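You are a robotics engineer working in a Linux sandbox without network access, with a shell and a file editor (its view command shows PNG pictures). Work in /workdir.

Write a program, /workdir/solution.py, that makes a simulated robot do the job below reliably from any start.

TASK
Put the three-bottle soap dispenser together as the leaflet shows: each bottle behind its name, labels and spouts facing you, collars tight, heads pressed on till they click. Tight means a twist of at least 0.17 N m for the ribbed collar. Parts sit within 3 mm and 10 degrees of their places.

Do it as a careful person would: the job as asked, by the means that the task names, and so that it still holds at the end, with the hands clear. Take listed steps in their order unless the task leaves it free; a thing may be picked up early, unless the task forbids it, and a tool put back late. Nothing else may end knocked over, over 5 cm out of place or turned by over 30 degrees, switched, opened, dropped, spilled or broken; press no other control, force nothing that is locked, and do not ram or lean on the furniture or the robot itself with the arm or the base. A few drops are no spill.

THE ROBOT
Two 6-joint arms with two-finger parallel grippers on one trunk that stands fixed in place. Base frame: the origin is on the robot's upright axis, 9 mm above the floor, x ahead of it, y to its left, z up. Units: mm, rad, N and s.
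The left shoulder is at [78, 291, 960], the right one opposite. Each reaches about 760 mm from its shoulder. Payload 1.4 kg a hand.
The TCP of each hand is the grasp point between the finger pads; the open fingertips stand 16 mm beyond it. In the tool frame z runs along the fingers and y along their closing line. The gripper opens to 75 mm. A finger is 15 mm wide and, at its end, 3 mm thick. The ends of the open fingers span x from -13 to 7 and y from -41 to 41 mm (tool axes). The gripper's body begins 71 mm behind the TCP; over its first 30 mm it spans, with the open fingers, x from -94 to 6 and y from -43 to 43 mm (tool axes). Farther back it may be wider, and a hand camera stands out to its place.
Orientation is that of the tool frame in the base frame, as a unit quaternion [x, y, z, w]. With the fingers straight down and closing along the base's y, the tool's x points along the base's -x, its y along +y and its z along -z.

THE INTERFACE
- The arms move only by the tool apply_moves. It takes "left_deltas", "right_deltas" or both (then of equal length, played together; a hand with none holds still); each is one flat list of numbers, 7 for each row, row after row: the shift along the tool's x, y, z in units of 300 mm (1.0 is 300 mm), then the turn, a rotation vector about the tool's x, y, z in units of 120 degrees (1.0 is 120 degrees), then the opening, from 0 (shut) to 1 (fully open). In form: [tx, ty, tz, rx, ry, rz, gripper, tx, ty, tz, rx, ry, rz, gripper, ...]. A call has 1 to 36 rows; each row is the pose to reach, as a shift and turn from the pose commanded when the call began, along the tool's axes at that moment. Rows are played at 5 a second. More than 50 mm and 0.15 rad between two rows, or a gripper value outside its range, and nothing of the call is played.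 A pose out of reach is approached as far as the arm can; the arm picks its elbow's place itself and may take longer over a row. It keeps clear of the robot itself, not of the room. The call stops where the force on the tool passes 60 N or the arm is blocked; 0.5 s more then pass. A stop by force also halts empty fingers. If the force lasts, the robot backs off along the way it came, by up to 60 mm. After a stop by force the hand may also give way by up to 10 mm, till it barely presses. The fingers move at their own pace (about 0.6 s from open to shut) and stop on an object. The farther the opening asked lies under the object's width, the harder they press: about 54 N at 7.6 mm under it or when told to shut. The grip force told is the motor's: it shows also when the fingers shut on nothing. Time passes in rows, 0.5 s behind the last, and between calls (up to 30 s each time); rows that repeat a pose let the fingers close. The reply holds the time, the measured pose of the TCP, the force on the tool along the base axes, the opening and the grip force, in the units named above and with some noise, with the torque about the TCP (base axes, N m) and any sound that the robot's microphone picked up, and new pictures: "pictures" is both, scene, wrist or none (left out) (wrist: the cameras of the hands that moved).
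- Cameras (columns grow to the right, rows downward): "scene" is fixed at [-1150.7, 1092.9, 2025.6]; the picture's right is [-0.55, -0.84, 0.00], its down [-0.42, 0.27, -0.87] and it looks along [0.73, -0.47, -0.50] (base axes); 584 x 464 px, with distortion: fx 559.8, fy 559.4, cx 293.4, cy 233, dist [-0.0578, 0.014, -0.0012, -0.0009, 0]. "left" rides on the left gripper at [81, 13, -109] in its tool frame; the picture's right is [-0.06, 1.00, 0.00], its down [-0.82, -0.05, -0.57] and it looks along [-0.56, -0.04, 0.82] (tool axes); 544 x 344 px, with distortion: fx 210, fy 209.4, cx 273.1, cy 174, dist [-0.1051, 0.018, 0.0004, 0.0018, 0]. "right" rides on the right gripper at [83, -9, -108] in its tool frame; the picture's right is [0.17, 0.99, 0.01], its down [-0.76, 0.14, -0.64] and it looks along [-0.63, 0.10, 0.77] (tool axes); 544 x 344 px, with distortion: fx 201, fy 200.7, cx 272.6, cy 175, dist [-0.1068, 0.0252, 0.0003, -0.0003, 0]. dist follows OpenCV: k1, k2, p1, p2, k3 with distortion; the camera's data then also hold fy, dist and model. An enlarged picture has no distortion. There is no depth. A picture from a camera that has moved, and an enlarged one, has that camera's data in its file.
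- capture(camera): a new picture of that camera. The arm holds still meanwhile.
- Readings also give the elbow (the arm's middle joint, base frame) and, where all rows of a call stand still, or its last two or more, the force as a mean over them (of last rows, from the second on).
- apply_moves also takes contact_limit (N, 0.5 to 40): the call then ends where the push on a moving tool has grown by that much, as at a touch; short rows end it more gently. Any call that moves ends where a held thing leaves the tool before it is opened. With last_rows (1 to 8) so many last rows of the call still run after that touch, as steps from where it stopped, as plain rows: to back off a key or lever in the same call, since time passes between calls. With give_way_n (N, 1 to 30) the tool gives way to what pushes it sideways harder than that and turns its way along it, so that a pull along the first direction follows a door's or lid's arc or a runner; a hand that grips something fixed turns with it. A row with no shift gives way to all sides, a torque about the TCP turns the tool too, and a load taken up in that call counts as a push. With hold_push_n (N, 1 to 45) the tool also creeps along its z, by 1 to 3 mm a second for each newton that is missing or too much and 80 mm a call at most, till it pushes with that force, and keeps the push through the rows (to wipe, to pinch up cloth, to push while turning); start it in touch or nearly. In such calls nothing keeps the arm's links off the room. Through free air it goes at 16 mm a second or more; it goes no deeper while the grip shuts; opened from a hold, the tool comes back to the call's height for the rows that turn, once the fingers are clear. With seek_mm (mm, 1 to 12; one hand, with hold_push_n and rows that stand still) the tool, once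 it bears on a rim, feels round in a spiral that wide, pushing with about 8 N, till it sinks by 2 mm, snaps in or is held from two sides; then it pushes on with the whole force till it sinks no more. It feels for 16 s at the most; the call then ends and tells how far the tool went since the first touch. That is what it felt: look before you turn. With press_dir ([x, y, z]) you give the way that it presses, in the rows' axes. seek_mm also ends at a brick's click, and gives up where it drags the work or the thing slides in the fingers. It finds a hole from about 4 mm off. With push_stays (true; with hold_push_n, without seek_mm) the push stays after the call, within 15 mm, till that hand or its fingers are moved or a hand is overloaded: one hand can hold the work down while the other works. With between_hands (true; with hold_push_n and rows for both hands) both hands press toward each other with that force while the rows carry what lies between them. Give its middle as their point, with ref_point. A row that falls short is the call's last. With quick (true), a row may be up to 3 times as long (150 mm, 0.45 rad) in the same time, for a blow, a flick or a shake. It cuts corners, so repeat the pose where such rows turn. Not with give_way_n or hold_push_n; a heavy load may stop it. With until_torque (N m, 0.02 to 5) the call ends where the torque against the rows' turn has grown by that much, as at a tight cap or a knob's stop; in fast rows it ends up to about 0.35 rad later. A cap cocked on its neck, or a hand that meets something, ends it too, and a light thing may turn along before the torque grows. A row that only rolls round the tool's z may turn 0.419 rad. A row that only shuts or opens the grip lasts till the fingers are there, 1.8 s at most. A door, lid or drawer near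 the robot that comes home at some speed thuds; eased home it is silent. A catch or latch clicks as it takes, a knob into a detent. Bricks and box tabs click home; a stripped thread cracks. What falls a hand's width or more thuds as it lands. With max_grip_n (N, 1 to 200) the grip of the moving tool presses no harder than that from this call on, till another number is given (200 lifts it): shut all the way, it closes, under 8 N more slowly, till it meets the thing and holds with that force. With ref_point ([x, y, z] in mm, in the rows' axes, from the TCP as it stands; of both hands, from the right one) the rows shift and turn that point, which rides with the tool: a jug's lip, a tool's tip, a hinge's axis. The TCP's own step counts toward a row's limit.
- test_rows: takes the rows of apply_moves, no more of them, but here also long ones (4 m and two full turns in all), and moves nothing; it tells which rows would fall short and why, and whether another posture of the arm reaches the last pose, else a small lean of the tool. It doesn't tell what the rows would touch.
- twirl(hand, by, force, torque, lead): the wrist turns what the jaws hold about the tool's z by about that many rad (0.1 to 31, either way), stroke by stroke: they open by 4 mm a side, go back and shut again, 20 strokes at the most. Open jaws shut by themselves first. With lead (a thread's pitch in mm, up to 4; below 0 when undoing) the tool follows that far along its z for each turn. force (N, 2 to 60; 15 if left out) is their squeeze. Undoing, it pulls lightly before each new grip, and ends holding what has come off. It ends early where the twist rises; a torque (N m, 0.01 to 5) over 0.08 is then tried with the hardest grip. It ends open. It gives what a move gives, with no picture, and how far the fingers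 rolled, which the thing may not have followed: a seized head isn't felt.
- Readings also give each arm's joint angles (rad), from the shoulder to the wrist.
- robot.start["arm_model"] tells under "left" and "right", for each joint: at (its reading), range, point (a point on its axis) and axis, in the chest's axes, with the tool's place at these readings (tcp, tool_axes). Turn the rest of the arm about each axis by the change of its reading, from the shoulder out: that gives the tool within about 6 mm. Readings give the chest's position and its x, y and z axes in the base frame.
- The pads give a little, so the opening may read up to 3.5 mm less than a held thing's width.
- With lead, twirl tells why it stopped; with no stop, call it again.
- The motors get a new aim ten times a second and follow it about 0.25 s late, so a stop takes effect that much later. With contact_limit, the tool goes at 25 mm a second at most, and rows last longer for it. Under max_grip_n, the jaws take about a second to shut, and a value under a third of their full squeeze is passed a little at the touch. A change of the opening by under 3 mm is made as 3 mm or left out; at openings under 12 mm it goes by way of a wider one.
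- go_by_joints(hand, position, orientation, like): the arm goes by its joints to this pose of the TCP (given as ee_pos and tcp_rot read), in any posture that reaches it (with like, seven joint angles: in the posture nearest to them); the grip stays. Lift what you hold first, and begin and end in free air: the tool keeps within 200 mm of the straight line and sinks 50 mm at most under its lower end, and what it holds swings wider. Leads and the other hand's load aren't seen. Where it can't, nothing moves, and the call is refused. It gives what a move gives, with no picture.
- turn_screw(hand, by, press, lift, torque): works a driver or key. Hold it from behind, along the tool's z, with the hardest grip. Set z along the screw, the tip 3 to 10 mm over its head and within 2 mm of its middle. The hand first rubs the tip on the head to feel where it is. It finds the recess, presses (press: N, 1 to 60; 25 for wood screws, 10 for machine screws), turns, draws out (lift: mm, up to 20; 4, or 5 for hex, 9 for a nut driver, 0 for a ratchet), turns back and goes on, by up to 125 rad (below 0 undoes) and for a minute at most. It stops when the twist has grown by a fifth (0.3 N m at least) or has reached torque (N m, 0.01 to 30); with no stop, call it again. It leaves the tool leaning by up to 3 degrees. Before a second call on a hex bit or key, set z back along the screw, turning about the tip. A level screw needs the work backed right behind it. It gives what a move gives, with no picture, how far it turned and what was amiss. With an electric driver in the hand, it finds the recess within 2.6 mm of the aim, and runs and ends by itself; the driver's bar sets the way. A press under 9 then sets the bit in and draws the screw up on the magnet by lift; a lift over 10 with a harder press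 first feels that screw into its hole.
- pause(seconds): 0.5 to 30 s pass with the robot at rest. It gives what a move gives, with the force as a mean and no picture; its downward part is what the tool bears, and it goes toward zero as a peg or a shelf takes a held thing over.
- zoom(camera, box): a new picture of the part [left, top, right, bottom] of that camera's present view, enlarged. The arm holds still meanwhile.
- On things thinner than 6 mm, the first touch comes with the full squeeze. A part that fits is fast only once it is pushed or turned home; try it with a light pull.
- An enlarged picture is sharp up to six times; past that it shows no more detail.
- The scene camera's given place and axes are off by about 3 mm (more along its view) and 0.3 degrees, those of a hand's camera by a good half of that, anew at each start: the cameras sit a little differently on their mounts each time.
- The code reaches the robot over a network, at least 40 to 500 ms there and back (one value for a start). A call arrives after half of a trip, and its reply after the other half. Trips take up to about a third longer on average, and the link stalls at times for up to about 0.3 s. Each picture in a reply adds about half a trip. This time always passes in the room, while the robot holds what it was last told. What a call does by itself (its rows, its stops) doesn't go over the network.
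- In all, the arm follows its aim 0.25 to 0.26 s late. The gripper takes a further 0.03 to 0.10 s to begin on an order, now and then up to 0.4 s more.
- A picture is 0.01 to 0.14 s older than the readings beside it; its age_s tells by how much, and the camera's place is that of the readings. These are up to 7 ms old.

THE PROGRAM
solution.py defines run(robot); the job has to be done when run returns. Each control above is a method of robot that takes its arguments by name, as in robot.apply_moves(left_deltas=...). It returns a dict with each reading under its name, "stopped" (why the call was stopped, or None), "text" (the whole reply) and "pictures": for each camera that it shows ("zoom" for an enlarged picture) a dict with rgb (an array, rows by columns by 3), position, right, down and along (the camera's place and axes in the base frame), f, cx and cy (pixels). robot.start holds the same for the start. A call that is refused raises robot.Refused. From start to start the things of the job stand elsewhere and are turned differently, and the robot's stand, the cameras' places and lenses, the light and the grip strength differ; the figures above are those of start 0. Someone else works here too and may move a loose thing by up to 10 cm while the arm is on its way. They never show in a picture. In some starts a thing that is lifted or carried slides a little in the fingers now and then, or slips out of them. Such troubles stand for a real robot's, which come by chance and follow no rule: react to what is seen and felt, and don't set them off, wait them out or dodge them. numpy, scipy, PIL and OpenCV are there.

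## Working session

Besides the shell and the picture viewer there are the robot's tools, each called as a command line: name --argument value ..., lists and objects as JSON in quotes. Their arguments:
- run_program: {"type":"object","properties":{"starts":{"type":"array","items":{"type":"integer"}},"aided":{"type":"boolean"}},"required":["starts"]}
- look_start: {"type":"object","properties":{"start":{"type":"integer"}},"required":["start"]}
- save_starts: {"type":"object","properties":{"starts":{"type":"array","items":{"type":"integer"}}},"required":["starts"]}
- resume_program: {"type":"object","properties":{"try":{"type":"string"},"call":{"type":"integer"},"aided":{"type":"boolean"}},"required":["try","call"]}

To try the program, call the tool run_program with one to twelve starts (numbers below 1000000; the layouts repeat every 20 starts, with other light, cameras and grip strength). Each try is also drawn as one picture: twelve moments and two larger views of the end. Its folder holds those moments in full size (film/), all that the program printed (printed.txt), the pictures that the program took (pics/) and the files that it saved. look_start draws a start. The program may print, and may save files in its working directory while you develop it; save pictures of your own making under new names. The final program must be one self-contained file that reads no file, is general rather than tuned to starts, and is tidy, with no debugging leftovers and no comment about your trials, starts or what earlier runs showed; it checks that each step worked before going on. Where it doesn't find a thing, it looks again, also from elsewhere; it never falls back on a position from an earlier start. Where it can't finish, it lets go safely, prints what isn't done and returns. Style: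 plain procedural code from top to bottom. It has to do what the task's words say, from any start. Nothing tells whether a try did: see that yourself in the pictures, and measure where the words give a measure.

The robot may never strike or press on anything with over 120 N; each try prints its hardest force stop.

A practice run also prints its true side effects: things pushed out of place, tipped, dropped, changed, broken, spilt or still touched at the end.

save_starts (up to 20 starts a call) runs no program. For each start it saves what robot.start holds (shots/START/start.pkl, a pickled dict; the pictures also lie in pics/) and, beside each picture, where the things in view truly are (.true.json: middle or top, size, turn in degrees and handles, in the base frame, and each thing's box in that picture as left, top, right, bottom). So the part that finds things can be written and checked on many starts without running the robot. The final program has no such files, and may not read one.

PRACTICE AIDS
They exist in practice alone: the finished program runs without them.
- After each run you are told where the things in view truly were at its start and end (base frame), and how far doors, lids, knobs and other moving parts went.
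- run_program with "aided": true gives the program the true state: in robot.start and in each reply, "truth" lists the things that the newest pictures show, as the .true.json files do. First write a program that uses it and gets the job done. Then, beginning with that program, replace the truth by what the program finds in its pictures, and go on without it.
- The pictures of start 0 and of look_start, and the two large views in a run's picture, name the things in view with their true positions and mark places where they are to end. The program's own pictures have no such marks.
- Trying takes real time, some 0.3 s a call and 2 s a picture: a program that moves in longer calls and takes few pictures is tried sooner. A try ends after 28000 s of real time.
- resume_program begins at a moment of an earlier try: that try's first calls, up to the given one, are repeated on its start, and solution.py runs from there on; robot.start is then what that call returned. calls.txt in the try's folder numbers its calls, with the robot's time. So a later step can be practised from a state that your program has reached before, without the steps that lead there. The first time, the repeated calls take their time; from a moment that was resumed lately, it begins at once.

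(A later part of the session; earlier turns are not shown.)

```bash
cd /workdir && cat dev/track.py dev/kit.py
```

```text
# What is known so far: the robot, each arm's readings, the calibration and the loose things.
STATE = {}
ARMS = {}
THINGS = []

# The calibration is one Kalman filter: the kit's place, turn and scale, then for each arm
# six joint offsets, three sags under weight and six joint plays that change as the arm moves.
BLOCK = {"left": 5, "right": 20}
OFFSET_SIGMA = [0.015, 0.018, 0.018, 0.05, 0.03, 0.035]
SAG, SAG_SIGMA = [0.0012, 0.0012, 0.005], [0.0005, 0.001, 0.004]
PLAY_SIGMA = np.array([0.003, 0.002, 0.002, 0.005, 0.005, 0.006])
EYE = np.eye(4)


def reset(robot):
    STATE.clear()
    THINGS.clear()
    STATE.update(robot=robot, clicks=0, dice=np.random.default_rng(0))
    STATE["theta"] = np.r_[0, 0, 0, 0, 1.0, ([0] * 6 + SAG + [0] * 6) * 2]
    STATE["spread"] = np.diag(np.r_[3, 3, 3, 0.003, 0.003, (OFFSET_SIGMA + SAG_SIGMA + list(PLAY_SIGMA)) * 2] ** 2)
    ARMS.update(left={}, right={})
    take_readings(robot.start)
    for arm in ARMS.values():
        arm.update(aim=arm["q"], doubt=1.0, opening=1.0)


def to_kit(T, theta=None):
    theta = STATE["theta"] if theta is None else theta
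    R = rot(2, -theta[3])
    return pose(R @ T[:3, :3], R @ (T[:3, 3] - theta[:3]) / theta[4])


def to_base(T):
    theta, T = STATE["theta"], T.copy()
    T[..., :3, 3] *= theta[4]
    return pose(rot(2, theta[3]), theta[:3]) @ T


def scale():
    return STATE["theta"][4]


def joint_error(hand, q, theta=None):
    """How far the joints truly stand from their readings."""
    part = (STATE["theta"] if theta is None else theta)[BLOCK[hand]:]
    pitch = q[..., 1:4].sum(-1)
    wrist = (0.97 + 0.52 * np.cos(q[..., 4])) * np.sin(pitch)
    elbow = wrist + 5.1 * np.sin(q[..., 1] + q[..., 2] - BEND)
    weight = np.stack([0 * pitch, elbow + 8.5 * np.sin(q[..., 1]), elbow, wrist, 0.52 * np.sin(q[..., 4]) * np.cos(pitch), 0 * pitch], -1)
    return part[:6] + part[[6, 6, 7, 8, 8, 8]] * weight + part[9:15]


def true_pose(hand, q=None, theta=None):
    q = ARMS[hand]["q"] if q is None else q
    return fk(hand, q + joint_error(hand, q, theta))


def hand_pose(hand, q=None, theta=None, mount=EYE):
    """Where the tool, or a thing mounted on it, truly is in the kit's frame."""
    return to_kit(true_pose(hand, q, theta) @ mount, theta)


def joints_for(hand, T):
    """The joint readings at which the tool truly stands at a pose of the kit's frame."""
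    q = ik(hand, to_base(T))
    return q - joint_error(hand, q - joint_error(hand, q))


def take_readings(reply):
    for hand, arm in ARMS.items():
        q, T = read_joints(reply, hand), read_pose(reply, hand)
        model, weight = fk(hand, q), np.array([6.0] * 3 + [1000.0] * 3)
        A = jacobian(hand, q) * weight[:, None]
        miss = between(model, T) * weight
        q = q + np.linalg.solve(A.T @ A + np.eye(6) / 0.0007 ** 2, A.T @ miss)
        moved = np.abs(q - arm.get("q", q))
        keep = np.ones(len(STATE["theta"]))
        play = BLOCK[hand] + 9 + np.arange(6)
        keep[play] = np.exp(-moved.sum() / 0.8 - np.minimum(moved / 0.05, 0.15))
        STATE["theta"] *= np.where(moved.sum() > 0.1, keep, 1)
        STATE["spread"] *= np.outer(keep, keep)
        STATE["spread"][play, play] += (1 - keep[play] ** 2) * PLAY_SIGMA ** 2
        arm.update(q=q, read=T, width=reply[hand + "_gripper_width"], force=np.array(reply[hand + "_ft_force"]))


def hand_hulls(width):
    """Corners of convex pieces of the gripper, in the tool's frame."""
    tip = [(5, 0, 15.5), (-6.5, 0, 15.5), (5.5, 2.8, 15.3), (-6.5, 2.8, 15.3)]
    knee = [(5.5, 0, -11), (-26.5, 0, -11), (5.5, 7.3, -11), (-26.5, 7.3, -11)]
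    root = [(5.5, 0, -72), (-88, 0, -66), (5.5, 32, -69), (-88, 25, -72)]
    reach = max(50.0, width / 2 + 30)
    hulls = [np.array([(x, y, z) for x in (-94, 7) for y in (-reach, reach) for z in (-69, -125)], float)]
    for side in (-1, 1):
        hulls += [(np.array(piece, float) + [0, width / 2, 0]) * [1, side, 1] for piece in (tip + knee, knee + root)]
    return hulls


def make_view(picture, camera=None, T=None):
    """A picture made ready for measuring: its tones, the grippers' mask and the camera's pose T in the kit's frame."""
    view = dict(picture, camera=camera, T=T, mask=np.zeros(picture["rgb"].shape[:2], np.uint8))
    view["tone"] = cv2.GaussianBlur(16 * np.sqrt(picture["rgb"].astype(np.float32) + 10), (0, 0), 0.6)
    if camera in ARMS:
        for hand, arm in ARMS.items():
            tool = EYE if hand == camera else inv(true_pose(camera)) @ true_pose(hand)
            for corners in hand_hulls(arm["width"]):
                points = apply(inv(ARMS[camera]["mount"]) @ tool, ((corners[:, None] + corners) / 2).reshape(-1, 3))
                if hand == camera or points[:, 2].min() > 20:
                    cv2.fillConvexPoly(view["mask"], cv2.convexHull(to_pixels(view, points).round().astype(np.int32)), 1)
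        margin = 2 * int(2.5 + view["f"] / 250) + 1
        view["mask"] = cv2.dilate(view["mask"], np.ones((margin, margin), np.uint8))
    return view


def calibrate_mount(hand, pictures):
    """Finds the camera's true place on the hand from the outlines of the fingers."""
    arm = ARMS[hand]
    given = inv(fk(hand, arm["q"])) @ camera_pose(pictures[0])
    lines = [((4, 0, 15.25), (-4, 0, 15.3), (0, -1, 0)), ((-8.35, 0, 13), (-27.85, 0, -13), (0, -1, 0)), ((5.5, 2.9, 14), (5.5, 7.15, -10), (0, 1, 0)),
             ((5.5, 9.3, -16), (5.5, 21.4, -45), (0, 1, 0)), ((5.5, 0.5, 15.05), (5.5, 2.2, 15.05), (1, 0, 1))]
    gap = np.array([0, arm["width"] / 2, 0])
    shapes = [stroke((a + gap) * flip, (b + gap) * flip, out * flip) for a, b, out in lines for flip in np.array([(1, -1, 1), (1, 1, 1)])]
    views = [make_view(picture) for picture in pictures]
    jobs = [{"view": view, "shapes": shapes, "poses": lambda x: (shifted(given, x), EYE), "cue": -view["tone"].mean(2)} for view in views]
    x, _, found = fit(jobs, [2] * 3 + [0.003] * 3, [12, 6, 3, 2])
    arm["mount"] = shifted(given, x) if share(found) > 0.4 else given


def share(found):
    return found[:, 0].sum() / max(found[:, 1].sum(), 1)


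def standing(skip=None):
    """Shapes and poses of all that stands on the table."""
    loose = [(SHAPES[thing["kind"]], thing["T"]) for thing in THINGS if thing is not skip and not thing.get("hand")]
    return [(MAT, EYE), (HOLDER, EYE), (RACK, EYE)] + loose


def held_by(hand):
    return [thing for thing in THINGS if thing.get("hand") == hand]


def in_hands(skip=None):
    return [(SHAPES[thing["kind"]], hand_pose(thing["hand"]) @ thing["grip"]) for thing in THINGS if thing is not skip and thing.get("hand")]


def mat_cue(view):
    return cv2.GaussianBlur(0.5 * view["tone"][..., 2] - view["tone"][..., 0], (0, 0), 0.8)


def landmark_jobs(views, camera):
    """Jobs for fit that hold the mat and what stands on it against the views; camera(x) is the pose tried."""
    jobs, others = [], standing() + in_hands()
    for view in views:
        for number, (shapes, T) in enumerate(standing()):
            job = {"view": view, "shapes": shapes, "others": others, "slack": 0.25 if number < 3 else 1.5, "poses": lambda x, T=T: (camera(x), T)}
            if shapes is MAT:
                jobs.append(dict(job, cue=mat_cue(view), step=5))
            elif number < 3 or in_sight(view, apply(T, [shape["high"] for shape in shapes])).any():
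                jobs.append(job)
    return jobs


def camera_doubt(hand):
    """Where the hand's camera should be, a root of that pose's covariance, and the filter's gain for it."""
    theta, P, mount = STATE["theta"], STATE["spread"], ARMS[hand]["mount"]
    expected = hand_pose(hand, mount=mount)
    J = np.zeros((6, len(theta)))
    for k in [*range(5), *range(BLOCK[hand], BLOCK[hand] + 15)]:
        J[:, k] = between(expected, hand_pose(hand, theta=theta + 1e-5 * np.eye(len(theta))[k], mount=mount)) / 1e-5
    root = np.linalg.cholesky(J @ P @ J.T + np.diag([0.15] * 3 + [0.0005] * 3) ** 2)
    return expected, root, P @ J.T @ inv(root).T


def doubt_kit(size):
    """Allows for the kit's board having been pushed by about so many millimetres."""
    STATE["spread"][:4, :4] += np.diag([size, size, 0, size / 400]) ** 2


def locate_hand(hand, views):
    """Measures where the hand's camera stands against the kit and takes that into the calibration."""
    expected, L, gain = camera_doubt(hand)
    jobs = landmark_jobs(views, lambda x: shifted(expected, L @ x))
    fixed = [job for job in jobs if job["slack"] < 1 and job["view"] is views[0]]
    unsure = np.linalg.norm(L[3:]) > 0.025
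    x, _, found = fit(fixed, np.ones(6), [8, 4, 2])
    if unsure or share(found) < 0.6:
        wide = np.ones(6) * (1 if unsure else 3)
        for begin in np.random.default_rng(0).normal(size=(14, 6)) * wide * np.linspace(0, 1.3, 14)[:, None]:
            begin = fit(fixed[:1], wide, [30, 15, 8], begin)[0] if unsure else begin
            other, _, count = fit(fixed, wide, [10, 6, 4, 2], begin)
            if share(count) - 0.003 * (other / wide) @ (other / wide) > share(found) - 0.003 * (x / wide) @ (x / wide):
                x, found = other, count
    evidence = (share(found) - 0.4) * found[:, 1].sum()
    if share(found) < 0.5 or evidence < (60 if unsure else 8):
        note('  UNPLACED', hand, found.sum(0), unsure)  #dev
        if unsure or found[:, 1].sum() < 200:
            return False
        before = STATE["spread"].copy()
        doubt_kit(30)
        placed = locate_hand(hand, views)
        if not placed:
            STATE["spread"] = before
        return placed
    if x @ x > 30 and evidence > 60:
        note('  SURPRISE', hand, x, L @ x, found.sum(0))  #dev
        camera = shifted(expected, L @ x)
        doubt_kit(8)
        expected, L, gain = camera_doubt(hand)
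        x = np.linalg.solve(L, between(expected, camera))
    x, information, _ = fit(jobs, np.ones(6), [4, 2], x)
    STATE["theta"] += gain @ x
    STATE["spread"] -= gain @ (np.eye(6) - inv(np.eye(6) + information)) @ gain.T
    for view in views:
        view["T"] = shifted(expected, L @ x)
    return True


def find_kit(view, camera, sigma):
    """Looks for the mat in a view whose camera has about this pose in the base frame, and begins the calibration."""
    cell, height = 6.0, 746.0
    xs, ys = np.arange(-300, 1300, cell), np.arange(-1200, 1200, cell)
    grid = np.stack([*np.meshgrid(xs, ys), np.full((len(ys), len(xs)), height)], -1)
    placed = dict(view, T=camera)
    flat = cv2.GaussianBlur(sample(mat_cue(view), project(placed, grid)), (0, 0), 1.3)
    seen = cv2.erode(in_sight(placed, grid.reshape(-1, 3)).reshape(flat.shape).astype(np.uint8), np.ones((5, 5), np.uint8))
    dy, dx = np.gradient(flat)
    dx, dy = (d * seen / (np.hypot(dx, dy) + 2.0) for d in (dx, dy))
    peaks = []
    for yaw in np.radians(np.arange(-170, -10, 2.0)):
        kernels = np.zeros((2, 171, 171), np.float32)
        corners = np.array([(-1, -1), (1, -1), (1, 1), (-1, 1), (-1, -1)]) * MAT[0]["high"][:2] @ rot(2, yaw)[:2, :2].T * 0.97 / cell
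        for a, b in zip(corners, corners[1:]):
            for kernel, inward in zip(kernels, unit(b - a)[::-1] * [-1, 1]):
                cv2.line(kernel, (a + 85).round().astype(int), (b + 85).round().astype(int), float(inward))
        score = sum(cv2.filter2D(d, -1, kernel, borderType=cv2.BORDER_CONSTANT) for d, kernel in zip((dx, dy), kernels))
        _, top, _, (column, row) = cv2.minMaxLoc(score)
        peaks.append((top / np.hypot(*kernels).sum(), xs[column], ys[row], yaw))
    tries = []
    for _, x, y, yaw in sorted(peaks, reverse=True)[:8]:
        def placing(p, begin=np.array([x, y, height, yaw, 0.97])):
            return to_kit(shifted(camera, p[5:]), begin + p[:5])
        widths = np.array([30, 30, 12, 0.05, 0.03] + [sigma[0]] * 3 + [sigma[1]] * 3)
        jobs = landmark_jobs([view], placing)
        p, information, found = fit(jobs, widths, [4, 2], fit(jobs[:1], widths, [16, 8, 4])[0])
        tries.append((share(found[:1]) + share(found[1:]), [x, y, height, yaw, 0.97] + p[:5], inv(information + np.diag(widths ** -2)), placing(p)))
    quality, kit, covariance, T = max(tries, key=lambda entry: entry[0])
    if quality < 0.9:
        return False
    STATE["theta"][:5] = kit
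    STATE["spread"][:5, :5] += covariance[:5, :5]
    view["T"] = T
    return True


# The kit in its own units, which are millimetres but for a common scale that is measured at each start.
# The origin lies on the mat under the holder's middle: x to the right, y to the back, z up.
PITCH, POST_X = 68.0, 114.0
SEATS = (-PITCH, 0.0, PITCH)
NECK_Z = 136.2
MAT = [box(-440, 440, -164.6, 164.6, -8, 0, edges="outline")]
HOLDER = ([box(-124.2, 124.2, -42, 42, 0, 14.1), box(-97.2, 97.2, -29.3, -25.95, 14.1, 47.7), box(-97.2, 97.2, 25.95, 29.3, 14.1, 47.7)]
          + [box(a, b, -25.95, 25.95, 14.1, 47.7) for a, b in ((-97.2, -93.95), (-42.05, -25.95), (25.95, 42.05), (93.95, 97.2))]
          + [rod(3.9, 14.1, 129.7, x) for x in (-POST_X, POST_X)]
          + [box(x - 29, x + 29, -29.95, -29.85, 23, 39, edges="outline") for x in SEATS])
RACK = [box(225.4, 375, 90.1, 129.9, 104.2, 110.1), box(225.4, 232.7, 90.1, 129.9, 0, 104.2), box(367.7, 375, 90.1, 129.9, 0, 104.2)]
SHAPES = {
    "bottle": [box(-25, 25, -25, 25, -0.35, 100.5, (5.8, 5.8, 2.1)), rod(11.5, 100, 122), hole(7.2, 122)],
    "plate": [box(-125, 125, -20, 20, 0, 6)] + [hole(12.85, 6, x) for x in SEATS] + [hole(4.45, 6, x) for x in (-POST_X, POST_X)],
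    "stem": [rod(2.5, 0, 66, edges="outline"), rod(6.5, 74, 105.2, edges="outline"), rod(10.95, 105.2, 107.2),
             rod(6.8, 107.2, 127.2, rounding=0.8), rod(3.95, 127.2, 138, rounding=0.8)],
    "collar": [rod(16.55, 0, 16.2, rounding=0.8), hole(7.3, 16.2)],
    "head": [rod(12.9, 15, 21, rounding=1.7), rod(10.9, 0, 15), box(-3.95, 3.95, -33.9, -8, 14.1, 20, 1.7)],
}
```

```bash
cd /workdir && cat dev/move.py dev/plan.py
```

```text
# How far each joint trails its command through friction, and how stiff it is (N mm per rad).
FRICTION = np.array([0.003, 0.014, 0.010, 0.010, 0.007, 0.008])
STIFFNESS = np.array([80e3, 75e3, 80e3, 10e3, 10e3, 10e3])
PARKED = {hand: np.array([-0.7 * side, 0, 1.7, 1.3, 0, 0]) for hand, side in SIDE.items()}


class Failed(Exception):
    """A step that has not worked."""


def call(name, **arguments):
    reply = getattr(STATE["robot"], name)(**arguments)
    if "left_ee_pos" in reply:
        take_readings(reply)
    STATE["clicks"] += any(sound in reply["text"].partition("heard")[2] for sound in ("snap", "click"))
    return reply


def divide(hand, path, pace):
    """Cuts a path of joint angles into rows."""
    rows = []
    for a, b in zip(path, path[1:]):
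        rates = np.array([jacobian(hand, q) @ (b - a) for q in np.linspace(a, b, 3)])
        count = np.ceil(max(np.linalg.norm(rates[:, :3], axis=1).max() / pace, np.linalg.norm(rates[:, 3:], axis=1).max() / 0.135, 1))
        rows += list(np.linspace(a, b, int(count) + 1)[1:])
    return rows


def play(hand, path, opening=None, burst=36, **options):
    """Commands the arm through a path of joint angles, so many rows a call, and gives the last reply."""
    arm = ARMS[hand]
    if opening is not None:
        arm["opening"] = min(opening * scale() / 75, 1.0)
    rows = divide(hand, [arm["aim"], *path], 45)
    for begin in range(0, len(rows), burst):
        deltas, origin = [], inv(fk(hand, arm["aim"]))
        for q in rows[begin:begin + burst]:
            step = between(EYE, origin @ fk(hand, q))
            deltas += [*step[:3] / 300, *step[3:] / np.radians(120), arm["opening"]]
        reply = call("apply_moves", **{hand + "_deltas": [float(value) for value in deltas]}, **options)
        if reply["stopped"] or "out of reach" in reply["text"]:
            arm.update(aim=arm["q"], doubt=1.0)
            doubt_kit(4)
            raise Failed(reply["stopped"] or "a pose is out of reach")
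        arm["aim"] = q
    return reply


def within(q):
    """The nearest joint angles that the arm can follow: inside their ranges, and with the elbow a little bent."""
    return np.clip(q + np.maximum(LOW[2] + 0.24 - q[..., 2:3], 0) * [0, -0.5, 1, -0.5, 0, 0], LOW + 0.02, HIGH - 0.02)


def straight(hand, T, pace=10.0, start=None):
    """Joint angles along a straight way to a pose, each a little ahead so as to make up for friction."""
    start = hand_pose(hand) if start is None else start
    way = between(start, T)
    count = int(max(np.linalg.norm(way[:3]) / pace, np.linalg.norm(way[3:]) / 0.1)) + 1
    path = within(joints_for(hand, np.array([shifted(start, way * k / count) for k in range(count + 1)])))
    return list(path[1:] + FRICTION * np.tanh(np.diff(path, axis=0) / 0.0005))


def lag(hand):
    """How far the tool trails its command."""
    return (fk(hand, ARMS[hand]["aim"]) - fk(hand, ARMS[hand]["q"]))[:3, 3]


def quiver(q):
    """A fading tremor about some joint angles, after which friction leaves the joints right at them."""
    return [q + FRICTION * [1, 1, -1, 1, 1, 1] * size * (-1) ** k for k, size in enumerate(np.linspace(3, 1, 8))] + [q]


def settle(hand, T, path=None, **options):
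    """Brings the tool to rest at a pose in free air, rising first or sinking last, and learns how far its command is off."""
    arm, q = ARMS[hand], within(joints_for(hand, T))
    if path is None:
        rise = 0.7 * (T - hand_pose(hand))[2, 3]
        corner = raised(hand_pose(hand) if rise > 0 else T, abs(rise))
        path = straight(hand, corner) + straight(hand, T, start=corner)
    play(hand, path + quiver(q), **options)
    if np.linalg.norm(lag(hand)) > 25:
        doubt_kit(8)
        raise Failed("something holds the hand back")
    arm["aim"] = q + arm["doubt"] * (arm["q"] - q)
    arm["doubt"] = max(arm["doubt"] / (1 + arm["doubt"]), 0.25)


def arm_joints(hand, q):
    T, points, _ = chain(hand, q)
    return np.array([to_kit(pose(p=point))[:3, 3] for point in (*points[1:5], T[:3, 3])])


def arm_shapes(hand, q, radius):
    ends = arm_joints(hand, q)
    return [([rod(radius, -radius / 2, np.linalg.norm(b - a) + radius / 2)], pose(Rotation.align_vectors(b - a, [0, 0, 1])[0].as_matrix(), a))
            for a, b in zip(ends, ends[1:])]


def arm_balls(hand, q):
    """Balls that cover an arm from its elbow to its wrist."""
    ends = arm_joints(hand, q)[1:4]
    return np.c_[np.linspace(ends[:-1], ends[1:], 5).reshape(-1, 3), np.full(10, 35.0)]


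def other(hand):
    return "left" if hand == "right" else "right"


def travel(hand, T, parking=False, **options):
    """Takes the tool to a pose: straight up as far as needed, across, and straight down. The other arm makes way if it must."""
    arm = ARMS[hand]
    balls = np.vstack([hand_balls(hand, arm["width"])] + [part_balls(thing["kind"], thing["grip"]) for thing in held_by(hand)])
    beside = arm_shapes(other(hand), ARMS[other(hand)]["q"], 70)
    ways = []
    for height in range(0, 381, 30):
        ends = [raised(end, max(height - end[2, 3], 0)) for end in (hand_pose(hand), T)]
        across = list(within(joints_for(hand, np.array(ends))))
        rows = across[:1] + divide(hand, across, 15)
        tools = np.array([hand_pose(hand, q) for q in rows])
        apart = min(gaps(tools, balls, beside).min(), gaps(EYE, np.vstack([arm_balls(hand, q) for q in rows[::-3]]), beside).min())
        room = min(gaps(tools, balls, obstacles()).min(), apart + 10, 22)
        ways.append((room - 0.03 * height, apart, ends, across))
        if room == 22:
            break
    _, apart, ends, across = max(ways, key=lambda way: way[0])
    if room < 22: note('  TIGHT WAY', hand, _, apart, ends[0][:3, 3], ends[1][:3, 3])  #dev
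    if apart < 0 and not (parking or parked(other(hand)) or held_by(other(hand))):
        park(other(hand))
        return travel(hand, T, True, **options)
    arm["doubt"] = max(arm["doubt"], 0.7)
    return settle(hand, T, straight(hand, ends[0], 30) + across + straight(hand, T, 25, ends[1]), **options)


def viewpoint(hand, point, distances, busy=(), penalty=lambda eyes: 0):
    """A free pose from which the hand's camera sees a point, clear of the other arm at the given joint angles."""
    eye, sight = ARMS[hand]["mount"][:3, 3] / scale(), np.array([-np.sin(0.3), 0, np.cos(0.3)])
    tools = np.array([pose(facing(heading, lean), point) @ pose(p=-eye - distance * sight)
                      for heading in np.radians(np.arange(0, 360, 7.5)) for lean in np.arange(-0.3, 1.0, 0.1) for distance in distances])
    costs = strain(hand, tools) + penalty(tools[:, :3, :3] @ eye + tools[:, :3, 3] - point)
    links = [link for q in (ARMS[other(hand)]["q"], *busy) for link in arm_shapes(other(hand), q, 110)]
    able = np.isfinite(costs)
    costs[able] += np.maximum(40 - gaps(tools[able], hand_balls(hand, 75), obstacles() + links).min(-1), 0)
    best = costs.argsort()[:300]
    costs[best] += [max(-gaps(EYE, arm_balls(hand, q), links).min(), 0) for q in joints_for(hand, tools[best])]
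    return tools[best[costs[best].argmin()]]


def parked(hand):
    return np.abs(ARMS[hand]["q"] - PARKED[hand]).max() < 0.1


def park(hand):
    if not parked(hand):
        travel(hand, hand_pose(hand, PARKED[hand]), parking=True)


def bearing(hand, q, point, push, twist=0.0):
    """How much farther to command the joints so that the tool pushes down at a point (N) and twists clockwise (N m)."""
    J = jacobian(hand, q + joint_error(hand, q), to_base(pose(p=point))[:3, 3])
    return -(push * J[2] + 1000 * twist * J[5]) / STIFFNESS


def squeeze(hand, opening, force=200):
    """Opens or shuts the fingers while the arm rests."""
    return play(hand, [ARMS[hand]["aim"]] * 3, opening, max_grip_n=force)


# The point of the finger pads that meets a part, and what else there is to keep clear of.
PAD = np.array([-1.0, 0.0, 8.5])
TABLE = [box(-2000, 2000, -2000, 2000, -500, 0), box(-500, 500, 200, 500, 0, 290), box(-900, -490, -100, 500, 0, 80)]
TRUNK = [box(-300, 140, -410, 410, 810, 910), box(-300, 70, -110, 110, 0, 1700)]
JOINT_MARGIN = np.array([0.1, 0.1, 0.3, 0.05, 0.15, 0.08])
LEANS = np.arange(-0.5, 1.65, 0.1)

# Ways to take each kind of part: the point held, the heading, the width there, the opening before, and whether
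# the part can be mounted so. Each is repeated round the part's axis so many times. LIFT frees a part from its seat.
HOLDS = {
    "bottle": (36, [((0, 0, 113), 0, 23, 46, True)]),
    "plate": (2, [((x, 0, 5), 0, 40, 58, True) for x in (-34, 34)] + [((x, 0, z), np.pi / 2, 42, 63, False) for x in (-34, 34) for z in (7, 10.5)]),
    "stem": (36, [((0, 0, 121), 0, 13.4, 36, True)]),
    "collar": (36, [((0, 0, 11.5), 0, 34, 50, True)]),
    "head": (36, [((0, 0, 16), 0, 26, 44, True)]),
}
LIFT = {"bottle": 60, "plate": 45, "stem": 125, "collar": 60, "head": 45}
BEST_LEAN = {"bottle": 0.2, "plate": 0.3, "stem": 0.5, "collar": 0.35, "head": 0.25}
REGRIP_COST = 1.5


def hand_balls(hand, width):
    """Balls (x, y, z, radius) that cover the hand, in the tool's frame and the kit's units."""
    blade = [(14, 1.6, (4, -5)), (7, 2.2, (3.5, -3, -10.5)), (-1, 2.9, (3, -6, -16)), (-10, 3.6, (2, -10, -22)),
             (-22, 6, (0, -14, -29)), (-37, 9, (-3, -20, -42)), (-55, 13, (-7, -34, -62)), (-66, 8, (-81,))]
    balls = [(x, side * (width / 2 + r), z, r) for z, r, xs in blade for x in xs for side in (-1, 1)]
    balls += [(x, y, -88, 18) for x in (-10, -44, -78) for y in (-32, 0, 32)]
    balls += [(-44, 0, -125, 38), (-44, 0, -170, 42), (20, 0, -135, 18), (55, 0, -135, 18), (*apply(ARMS[hand]["mount"], (0, 0, -22)), 24)]
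    return np.array(balls) / scale()


def part_balls(kind, T):
    """Small balls on a grid through a part."""
    grids = [np.meshgrid(*[np.linspace(a, b, int((b - a) / 16) + 2) for a, b in zip(shape["low"] + 2, shape["high"] - 2)])
             for shape in SHAPES[kind] if shape["kind"] != "hole"]
    points = apply(T, np.vstack([np.stack(grid, -1).reshape(-1, 3) for grid in grids]))
    return np.c_[points, np.full(len(points), 2.0)]


def obstacles(skip=None):
    trunk = [dict(shape, low=shape["low"] / scale(), high=shape["high"] / scale()) for shape in TRUNK]
    return [(TABLE, EYE), (trunk, to_kit(EYE))] + standing(skip)[1:]


def gaps(tools, balls, things):
    """For each tool pose and each ball, the room left to the nearest of the things."""
    points = balls[:, :3] @ np.swapaxes(tools[..., :3, :3], -1, -2) + tools[..., None, :3, 3]
    least = np.full(points.shape[:-1], np.inf)
    for shapes, T in things:
        local = apply(inv(T), points)
        for shape in shapes:
            if shape["kind"] != "hole":
                offset, half = np.abs(local - (shape["low"] + shape["high"]) / 2), (shape["high"] - shape["low"]) / 2
                x, y, z = np.moveaxis(np.maximum(offset - half, 0), -1, 0)
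                flat = np.hypot(x, y) if shape["kind"] == "box" else np.maximum(np.hypot(offset[..., 0], offset[..., 1]) - half[1], 0)
                least = np.minimum(least, np.hypot(flat, z))
    return least - balls[:, 3]


def strain(hand, tools):
    """How awkward tool poses are for an arm: infinite where it can't take them."""
    q = joints_for(hand, tools)
    room = np.minimum(q - LOW, HIGH - q) - JOINT_MARGIN
    cost = ([0, 0.5, 3, 1, 1, 1] * np.exp(-np.maximum(room, 0) / [0.2, 0.2, 0.3, 0.15, 0.3, 0.2])).sum(-1)
    cost += (np.maximum(SIDE[hand] * to_base(tools)[..., 1, 3] - 100, 0) / 90) ** 2
    return np.where((room > 0).all(-1), cost + 0.3 * q[..., 4] ** 2 + 0.15 * q[..., 5] ** 2, np.inf)


def wrist_lever(hand, tools):
    """How far the fingers stand out from under the wrist, whose joints are the softest."""
    q = joints_for(hand, tools)
    outward = np.stack([np.cos(q[..., 0]), np.sin(q[..., 0])], -1)
    return np.linalg.norm(tools[..., :2, :3] @ (PAD - WRIST) + LINK * np.sin(q[..., 1:4].sum(-1))[..., None] * outward, axis=-1)


def crowding(hand, tools, opening, things):
    """What it costs that the hand comes near things: infinite where it would touch."""
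    balls = hand_balls(hand, opening * scale())
    room = (gaps(tools, balls, things) - np.clip((10 - balls[:, 2]) / 12, 0.3, 4)) / np.clip(-balls[:, 2] / 10, 2, 8)
    return np.where(room.min(-1) > 0, 2 * np.exp(-np.maximum(room.min(-1), 0)), np.inf)


def holds(kind, deeper=0):
    """All ways to hold a part: the tool's poses in its frame, by turn and by way, and for each way its data."""
    count, ways = HOLDS[kind]
    ways = [{"tool": pose(facing(heading, lean), point) @ pose(p=([0, 0, deeper] - PAD) / scale()), "lean": lean, "width": width, "opening": opening, "mounts": mounts}
            for point, heading, width, opening, mounts in ways for lean in LEANS]
    turns = np.array([pose(rot(2, 2 * np.pi * k / count)) for k in range(count)])
    return turns[:, None] @ np.array([way["tool"] for way in ways]), ways


def own_costs(kind):
    """Infinite for each way to hold a part in which the part itself is in the hand's way."""
    tools, ways = holds(kind)
    costs = np.array([crowding("left", tools[:, k], way["width"] + 6, [(SHAPES[kind], EYE)]) for k, way in enumerate(ways)]).T
    return np.where(np.isfinite(costs) | [not way["mounts"] and way["lean"] < 0.85 for way in ways], 0, np.inf)


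def hold_costs(hand, thing, T, deeper=0):
    """The cost of each way to hold a part at this pose, and to come to it from above."""
    tools, ways = holds(thing["kind"], deeper)
    tools = T @ tools
    costs = np.maximum(strain(hand, tools), 0.5 * strain(hand, raised(tools, LIFT[thing["kind"]])))
    for width, opening in {(way["width"], way["opening"]) for way in ways}:
        chosen = np.isfinite(costs) & [way["opening"] == opening for way in ways]
        stages = ((0, width), (0, opening), (20, opening), (45, opening))
        costs[chosen] += np.max([crowding(hand, raised(tools[chosen], rise), gap, obstacles(thing)) for rise, gap in stages], 0)
    return costs + [(way["lean"] - BEST_LEAN[thing["kind"]]) ** 2 for way in ways]


def by_turn(first, second):
    """Costs of taking a part at one pose and leaving it at another, for each turn about its axis on the way."""
    return np.array([first + np.roll(second, -k, 0) for k in range(len(first))])


def resting_places(thing):
    """Where a part can be put down to be taken anew."""
    if thing["kind"] == "plate":
        return [pose(p=(x, 0, NECK_Z)) for x in (-PITCH / 2, PITCH / 2)]
    if thing["kind"] == "stem":
        return []
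    places = np.array([pose(p=(x, y, 0)) for x in range(-300, 301, 60) for y in (-115, -40)])
    return list(places[gaps(places, np.array([[0, 0, 10, 50.0]]), standing(thing)[1:])[:, 0] > 0])


def plan_move(thing, goal):
    """The next move that brings a part to its goal, or to a resting place from which it gets there better."""
    kind = thing["kind"]
    tools, ways = holds(kind)
    count, own = len(tools), own_costs(kind)
    fits = np.where((np.arange(count) == 0) | (kind not in ("bottle", "head")), 0, np.inf)
    take = {hand: hold_costs(hand, thing, thing["T"]) + own for hand in ARMS}
    give = {hand: 2 * hold_costs(hand, thing, goal) + own + [0 if way["mounts"] else np.inf for way in ways] for hand in ARMS}
    if kind == "head":
        give = {hand: give[hand] + (wrist_lever(hand, goal @ tools) / 70) ** 2 for hand in ARMS}
    plans = [(by_turn(take[hand], give[hand]) + fits[:, None, None], hand, goal) for hand in ARMS]
    if min(plan[0].min() for plan in plans) > REGRIP_COST:
        for place in resting_places(thing):
            rest = {hand: hold_costs(hand, thing, place) for hand in ARMS}
            onward = np.min([by_turn(give[hand], rest[hand]).min((1, 2)) for hand in ARMS], 0)
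            onward = by_turn(fits, onward).min(1) + REGRIP_COST * (1 + thing.get("rests", 0))
            plans += [(by_turn(take[hand], rest[hand]) + onward[:, None, None], hand, place) for hand in ARMS]
    costs, hand, place = min(plans, key=lambda plan: plan[0].min())
    turn, heading, way = np.unravel_index(costs.argmin(), costs.shape)
    return dict(ways[way], cost=costs.min(), hand=hand, tool=tools[heading, way], last=place is goal, to=place @ pose(rot(2, 2 * np.pi * turn / count)))
```

```bash
cd /workdir && cat dev/see.py dev/kin.py
```

```text
# For each kind of part: points inside it, its usual colours against the mat's (see tint) with their spreads,
# the step in which it is searched for, and the turn after which it looks the same.
CORE = {
    "bottle": [(x, y, z) for x in (-18, 18) for y in (-18, 18) for z in range(8, 100, 12)],
    "plate": [(x, y, 5) for x in range(-100, 101, 20) for y in (-16, 16)],
    "stem": [(0, 0, z) for z in range(75, 136, 3)],
    "collar": [(12 * np.cos(a), 12 * np.sin(a), 16) for a in np.arange(12) * np.pi / 6],
    "head": [(7 * np.cos(a), 7 * np.sin(a), z) for a in np.arange(6) * np.pi / 3 for z in (4, 16)],
}
TINTS = {
    "bottle": [((-0.2, -0.1, -0.22), (0.4, 0.07, 0.1)), ((0.4, 0.13, -0.05), (0.3, 0.06, 0.08)), ((-0.4, 0.45, -0.45), (0.4, 0.1, 0.22))],
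    "plate": [((0.35, -0.12, 0.2), (0.25, 0.07, 0.06))],
    "stem": [((0.2, 0.14, -0.05), (0.45, 0.07, 0.09))],
    "collar": [((0.55, 0.08, 0.05), (0.25, 0.05, 0.05))],
    "head": [((-0.6, 0.12, 0), (0.4, 0.06, 0.07))],
}
SEARCH_STEP = {"bottle": 5.0, "plate": 6.0, "stem": 3.0, "collar": 3.0, "head": 3.5}
TURN_ALIKE = {"bottle": np.pi / 2, "plate": np.pi, "stem": 0.0, "collar": 0.0, "head": 2 * np.pi}


def zoom(camera, view, pixels):
    """An enlarged picture of the part of a view that holds these pixels."""
    size = np.array(view["rgb"].shape[1::-1], float)
    pixels = np.clip(pixels, 0, size)
    half = size * np.clip((np.ptp(pixels, axis=0) / size).max() + 0.06, 1 / 6, 0.7) / 2
    middle = np.clip((pixels.min(0) + pixels.max(0)) / 2, half, size - half)
    return call("zoom", camera=camera, box=[int(value) for value in (*(middle - half), *(middle + half))])["pictures"]["zoom"]


def enlarge(view, points):
    return make_view(zoom(view["camera"], view, project(view, points)), view["camera"], view["T"])


def look(hand, *places):
    """A wide view from a hand and an enlarged one of each set of points, with the camera's pose measured."""
    arm = ARMS[hand]
    views = [make_view(call("capture", camera=hand)["pictures"][hand], hand, hand_pose(hand, mount=arm["mount"]))]
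    views += [enlarge(views[0], points) for points in places]
    arm["placed"] = locate_hand(hand, views)
    return views


def where(thing):
    return hand_pose(thing["hand"]) @ thing["grip"] if thing.get("hand") else thing["T"]


def of_kind(kind):
    return [thing for thing in THINGS if thing["kind"] == kind]


def centre(kind, T):
    return apply(T, np.mean(CORE[kind], 0))


def extent(kind, *poses):
    return np.vstack([part_balls(kind, T)[:, :3] for T in poses])


def part_jobs(thing, views, poses):
    others = standing(thing) + in_hands(thing)
    return [{"view": view, "shapes": SHAPES[thing["kind"]], "others": others, "slack": 0.15, "poses": lambda x, view=view: (view["T"], poses(x))}
            for view in views]


def nudged(T, frame, x):
    """A pose shifted and turned along the axes of a frame."""
    return frame @ shifted(EYE, x) @ inv(frame) @ T


def colour(view, points, others):
    """The logarithm of the usual colour at those of the points that are in sight, or None."""
    seen = in_sight(view, points, others)
    return np.log(np.median(sample(view["rgb"], project(view, points[seen])), 0) + 5.0) if seen.sum() > 3 else None


def tint(view, thing, T):
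    """A part's colour against the mat's: brightness, red over green, and blue over green."""
    mat = colour(view, np.array([(x, y, 0.0) for x in range(-420, 421, 20) for y in range(-150, 151, 20)]), standing())
    own = colour(view, apply(T, CORE[thing["kind"]]), standing(thing))
    if mat is None or own is None:
        return None
    red, green, blue = own - mat
    return np.array([green, red - green, blue - green])


def strangeness(view, thing, T):
    """How far a part's colour is from any that its kind has, in standard deviations."""
    seen = tint(view, thing, T)
    return 2.0 if seen is None else min(np.linalg.norm((seen - mean) / sigma) for mean, sigma in TINTS[thing["kind"]])


def edge_maps(view, reach):
    """For eight directions, how much each pixel is near an edge that faces that way and no other."""
    dx, dy = (cv2.Sobel(view["tone"], -1, k, 1 - k) / 8 for k in (1, 0))
    slopes = np.array([np.linalg.norm(np.cos(a) * dx + np.sin(a) * dy, axis=2) for a in np.arange(8, dtype=np.float32) * np.pi / 8])
    slopes = np.maximum(slopes - 1.5 * np.roll(slopes, 4, 0), 0) ** 2
    size = 2 * max(int(round(reach)), 1) + 1
    maps = np.array([cv2.blur(cv2.dilate(slope / (slope + 6.0), np.ones((size, size), np.uint8)), (3, 3)) for slope in slopes])
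    return maps - 0.5 * np.roll(maps, 4, 0)


def search(view, thing, rest, middle, reach):
    """The poses at which a view shows most of a part's edges. It lies as in rest, but shifted and turned."""
    kind, others, step = thing["kind"], standing(thing) + in_hands(thing), SEARCH_STEP[thing["kind"]]
    radius = np.linalg.norm(extent(kind, rest)[:, :2], axis=1).max()
    period = TURN_ALIKE[kind] if abs(rest[2, 2]) > 0.99 else 2 * np.pi
    yaws = spread(0, period, 2.2 * step / radius)
    offsets = np.array([(x, y, 0) for x in spread(-45, 45, step) for y in spread(-45, 45, step)])
    maps = edge_maps(view, 0.5 * step * view["f"] / np.linalg.norm(view["T"][:3, 3] - [*middle, 0]))
    limit = np.array(view["mask"].shape[::-1]) - 1
    peaks = []
    for x in spread(middle[0] - reach[0], middle[0] + reach[0], 80):
        for y in spread(middle[1] - reach[1], middle[1] + reach[1], 80):
            places = offsets + [x, y, 0]
            places = places[in_sight(view, places + centre(kind, rest) * [0, 0, 1], others if kind != "stem" else ())]
            for yaw in yaws if len(places) else ():
                T = pose(rot(2, yaw), (x, y, 0)) @ rest
                eye = apply(inv(T), view["T"][:3, 3])
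                edges = [np.concatenate(column) for column in zip(*[shape_edges(shape, eye, 2.5 * step) for shape in SHAPES[kind]])]
                edges = [column[~hidden([(SHAPES[kind], EYE)], eye, edges[0])] for column in edges]
                across = edge_pixels(view, inv(view["T"]) @ T, edges)[1]
                facings = np.round(np.arctan2(across[:, 1], across[:, 0]) * 8 / np.pi).astype(int) % 8
                pixels = project(view, places[:, None] + apply(T, edges[0]) - [x, y, 0]).round().astype(int)
                column, row = np.moveaxis(np.clip(pixels, 0, limit), -1, 0)
                scores = np.where((pixels >= 0).all(-1) & (pixels <= limit).all(-1) & (view["mask"][row, column] == 0), maps[facings, row, column], 0.2).mean(1)
                peaks += [(scores[k], pose(rot(2, yaw), places[k]) @ rest) for k in strongest(scores, places, 25, 3)]
    if not peaks:
        return []
    scores, poses = map(np.array, zip(*peaks))
    return [poses[k] for k in strongest(scores, poses[:, :3, 3], 2.5 * step, 12) if scores[k] > 0.2]


def strongest(scores, places, apart, count):
    """The numbers of the best scores whose places lie so far apart."""
    chosen = []
    while len(chosen) < count and scores.max() > -np.inf:
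        chosen.append(scores.argmax())
        scores = np.where(np.linalg.norm(places - places[chosen[-1]], axis=1) < apart, -np.inf, scores)
    return chosen


def fit_part(jobs, sigma, starts):
    """Like fit, from the best of some starts, and on the wide views first, as they reach farther."""
    wide = [job for job in jobs if job["view"].get("dist") is not None]
    camera, T = wide[0]["poses"](np.zeros(len(sigma)))
    pixels = max(sigma[:3]) * wide[0]["view"]["f"] / np.linalg.norm(camera[:3, 3] - T[:3, 3])
    fits = [fit(wide, sigma, [reach for reach in (16, 8, 4) if reach < 2.5 * pixels] + [3, 2], np.r_[x, np.zeros(len(sigma) - 6)]) for x in starts]
    if len(wide) < len(jobs):
        fits = [fit(jobs, sigma, [8, 4, 2], x) for x, _, _ in fits]
    return max(fits, key=lambda entry: share(entry[2]) - 0.002 * np.sum((entry[0] / sigma) ** 2))


def spout_turn(views, T):
    """The turn about its axis that lays a head's spout best on the edges of the views."""
    yaws = np.arange(-0.7, 0.71, 0.025)
    scores = -np.abs(yaws)
    for view in views:
        reach = int(0.5 * view["f"] / np.linalg.norm(view["T"][:3, 3] - T[:3, 3])) + 1
        for k, yaw in enumerate(yaws):
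            turned = T @ pose(rot(2, yaw))
            edges = model_edges(view, SHAPES["head"][2:], turned, [(SHAPES["head"][:2], T)], 1.5)
            strength = find_steps(view["tone"], *edge_pixels(view, inv(view["T"]) @ turned, edges), reach)[1][:, 0]
            scores[k] += np.sum(strength ** 2 / (strength ** 2 + 9.0) - 0.5)
    return yaws[scores.argmax()]


def match(thing, views, T, doubt, free=False):
    """Fits a part near a pose to the views, with its height and tilt if free. Gives its pose and how well it fits, from 0 to 1."""
    kind, upright = thing["kind"], abs(T[2, 2]) > 0.9
    sway = 0.04 if free or (kind == "stem" and upright) else 0.002
    sigma = [doubt, doubt, 4 if free else 0.7, sway, sway, 1e-4 if upright and not TURN_ALIKE[kind] else doubt / 25]

    def refine(T):
        frame = pose(p=centre(kind, T))
        x, _, found = fit_part(part_jobs(thing, views, lambda x: nudged(T, frame, x)), sigma, [np.zeros(6)])
        return nudged(T, frame, x), found[:, 0].sum() / (found[:, 1].sum() + 6.0)

    T, quality = refine(T)
    if kind == "head" and views[1:]:
        T, quality = max((T, quality), refine(T @ pose(rot(2, spout_turn(views, T)))), key=lambda entry: entry[1])
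    return T, quality - 0.08 * max(strangeness(views[0], thing, T) - 2, 0)


def shown(view, thing, T):
    """How much of a part at this pose a view would show."""
    return in_sight(view, apply(T, CORE[thing["kind"]]), standing(thing) + in_hands(thing)).mean()


def lettering(view, T):
    """Whether a bottle at this pose shows a row of letters where its name should be: 3 if so, -1 if not, 0 if not in sight."""
    grid = apply(T, [[(x, -25, z) for x in range(-10, 11)] for z in np.arange(64, 80.1, 0.5)])
    pixels = project(view, grid)
    detail = np.linalg.svd([(pixels[0, -1] - pixels[0, 0]) / 20, (pixels[-1, 0] - pixels[0, 0]) / 16])[1].min()
    slant = unit(grid[0, 0] - view["T"][:3, 3]) @ T[:3, 1]
    if detail < 0.45 or slant < 0.25 or not in_sight(view, grid[::4, ::4].reshape(-1, 3), standing() + in_hands()).all():
        return 0
    grey = cv2.GaussianBlur(np.log(sample(view["rgb"], pixels).mean(2) + 8), (0, 0), 1)
    above, below = grey[7:-7] - grey[14:], grey[7:-7] - grey[:-14]
    return 3 if max(np.median(np.minimum(sign * above, sign * below), 1).max() for sign in (-1, 1)) > 0.07 else -1


def read_labels(views):
    """Gathers what the views tell of each bottle's four faces, and turns its frame so that the label is in front."""
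    turns = [pose(rot(2, k * np.pi / 2)) for k in range(4)]
    for thing in of_kind("bottle"):
        signs = thing.get("signs", 0) + np.array([sum(lettering(view, where(thing) @ turn) for view in views) for turn in turns])
        thing["signs"] = np.roll(signs, -signs.argmax())
        thing.update({key: thing[key] @ turns[signs.argmax()] for key in ("T", "grip") if key in thing})


def pad_frame(thing):
    """A frame between the pads that hold a part: y along the closing line and x level."""
    tool = hand_pose(thing["hand"])
    y = tool[:3, 1]
    x = unit(np.cross(y, [0, 0, 1]))
    return pose(np.array([x, y, np.cross(x, y)]).T, apply(tool, PAD / scale()))


def measure_grip(thing, points):
    """Measures with both cameras how a part sits in the hand and where the hand is. Gives the views."""
    hand = thing["hand"]
    own, far = look(hand, points), look(other(hand), points)
    if not any(arm["placed"] for arm in ARMS.values()):
        raise Failed("the holder isn't seen where it was")
    far = far if ARMS[other(hand)]["placed"] else []
    camera, L, gain = camera_doubt(hand)
    for view in own:
        view["T"] = camera
    if thing["kind"] == "head":
        T, quality = match(thing, own, where(thing), 2, free=True)
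        thing["grip"] = thing["grip"] @ pose(rot(2, between(where(thing), T)[5] * (quality > 0.55)))
    T, frame = where(thing), pad_frame(thing)
    jobs = part_jobs(thing, own, lambda x: nudged(T, frame, x))
    jobs += part_jobs(thing, far, lambda x: shifted(camera, L @ x[6:]) @ inv(camera) @ nudged(T, frame, x))
    sigma = np.array([2.5, 1, 2.5, 0.02, 0.06, 0.05] + [1] * 6)
    slides = [(ahead, 0, -down, 0, swing, 0) for ahead, down, swing in ((0, 6, 0), (0, 3, 0.15), (0, 3, -0.15), (0, 12, 0), (5, 0, 0), (-5, 0, 0))]
    x, information, found = fit_part(jobs, sigma, [np.zeros(6)])
    if share(found[:2]) < 0.7:
        x, information, found = fit_part(jobs, sigma, [x[:6]] + slides)
    note('  grip', x[:6] * [1, 1, 1, 57, 57, 57], 'cam', x[6:], found.tolist(), ARMS[hand]["placed"], round(ARMS[hand]["width"] / scale(), 1))  #dev
    if share(found[:2]) < 0.35:
        raise Failed(f"the {thing['kind']} isn't seen in the hand")
    STATE["theta"] += gain @ x[6:]
    STATE["spread"] -= gain @ (np.eye(6) - inv(information + np.diag(sigma ** -2))[6:, 6:]) @ gain.T
    thing["grip"] = thing["grip"] @ inv(T) @ nudged(T, frame, x)
    for view in own:
        view["T"] = hand_pose(hand, mount=ARMS[hand]["mount"])
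    tell(thing)  #dev
    return own + far
import numpy as np
import cv2
from scipy.spatial.transform import Rotation

SIDE = {"left": -1.0, "right": 1.0}
UPPER, FORE, BEND, LINK = 264.0, 252.25, 0.24, 74.0
WRIST = np.array([-44.0, 0.0, -166.3])
LOW = np.array([-2.55, -1.535, 0.24, -1.535, -1.535, -2.059])
HIGH = np.array([2.55, 2.059, 3.054, 1.535, 1.535, 2.059])


def rot(axis, angle):
    c, s = np.cos(angle), np.sin(angle)
    i, j = (axis + 1) % 3, (axis + 2) % 3
    R = np.eye(3)
    R[i, i], R[i, j], R[j, i], R[j, j] = c, -s, s, c
    return R


def expm(v):
    return cv2.Rodrigues(np.asarray(v, float))[0]


def logm(R):
    return Rotation.from_matrix(R).as_rotvec()


def pose(R=None, p=(0, 0, 0)):
    T = np.eye(4)
    if R is not None:
        T[:3, :3] = R
    T[:3, 3] = p
    return T


def inv(T):
    return np.linalg.inv(T)


def apply(T, p):
    return np.asarray(p, float) @ T[:3, :3].T + T[:3, 3]


def raised(T, height):
    return pose(p=(0, 0, height)) @ T


def between(A, B):
    """The shift and the turn, along the outer axes, that take pose A to pose B."""
    return np.r_[B[:3, 3] - A[:3, 3], logm(B[:3, :3] @ A[:3, :3].T)]


def chain(hand, q):
    """The tool's pose, and a point on each joint's axis and that axis."""
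    base = np.array([60.0, -300.0 * SIDE[hand], 960.0])
    R = rot(2, q[0])
    out, side, up = R.T
    shoulder = base + 20.0 * out
    a, b, c = q[1], q[1] + q[2] - BEND, q[1] + q[2] + q[3]
    elbow = shoulder + UPPER * (np.sin(a) * out + np.cos(a) * up)
    pitch = elbow + FORE * (np.sin(b) * out + np.cos(b) * up)
    R4 = R @ rot(1, c)
    wrist = pitch + LINK * R4[:, 2]
    R6 = R4 @ rot(0, q[4]) @ rot(2, q[5])
    points = np.array([base, shoulder, elbow, pitch, wrist, wrist])
    axes = np.array([up, side, side, side, R4[:, 0], R6[:, 2]])
    return pose(R6, wrist - R6 @ WRIST), points, axes


def fk(hand, q):
    return chain(hand, q)[0]


def ik(hand, T):
    """Joint angles for tool poses. Where the arm is too short, its elbow comes out straight."""
    x, y, z = np.moveaxis(T[..., :3, :3] @ WRIST + T[..., :3, 3] - [60.0, -300.0 * SIDE[hand], 960.0], -1, 0)
    q0 = np.arctan2(y, x)
    ahead, left, up = np.moveaxis(T[..., :3, :3], (-2, -1), (0, 1))
    out, side = np.cos(q0) * ahead + np.sin(q0) * left, np.cos(q0) * left - np.sin(q0) * ahead
    pitch = np.arctan2(out[2], up[2]) % (2 * np.pi)
    r, z = np.hypot(x, y) - 20.0 - LINK * np.sin(pitch), z - LINK * np.cos(pitch)
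    elbow = np.arccos(np.clip((r * r + z * z - UPPER ** 2 - FORE ** 2) / (2 * UPPER * FORE), -1, 1))
    q1 = np.arctan2(r, z) - np.arctan2(FORE * np.sin(elbow), UPPER + FORE * np.cos(elbow))
    return np.stack([q0, q1, elbow + BEND, pitch - q1 - elbow - BEND, -np.arcsin(np.clip(side[2], -1, 1)), np.arctan2(side[0], side[1])], -1)


def facing(heading, lean):
    """Tool axes with a level closing line: fingers down, leaning toward the heading."""
    return rot(2, heading) @ rot(1, np.pi - lean)


def read_joints(reply, hand):
    q, s = reply[hand + "_joint angles"], SIDE[hand]
    return np.array([s * q[0], q[1], q[3], q[4], s * (q[5] - np.pi / 2), s * q[6]])


def read_pose(reply, hand):
    return pose(Rotation.from_quat(reply[hand + "_tcp_rot"]).as_matrix(), reply[hand + "_ee_pos"])


def jacobian(hand, q, point=None):
    """Shift of a point that rides with the tool (mm) and the tool's turn, for each joint."""
    T, points, axes = chain(hand, q)
    point = T[:3, 3] if point is None else point
    return np.vstack([np.cross(axes, point - points).T, axes.T])
```

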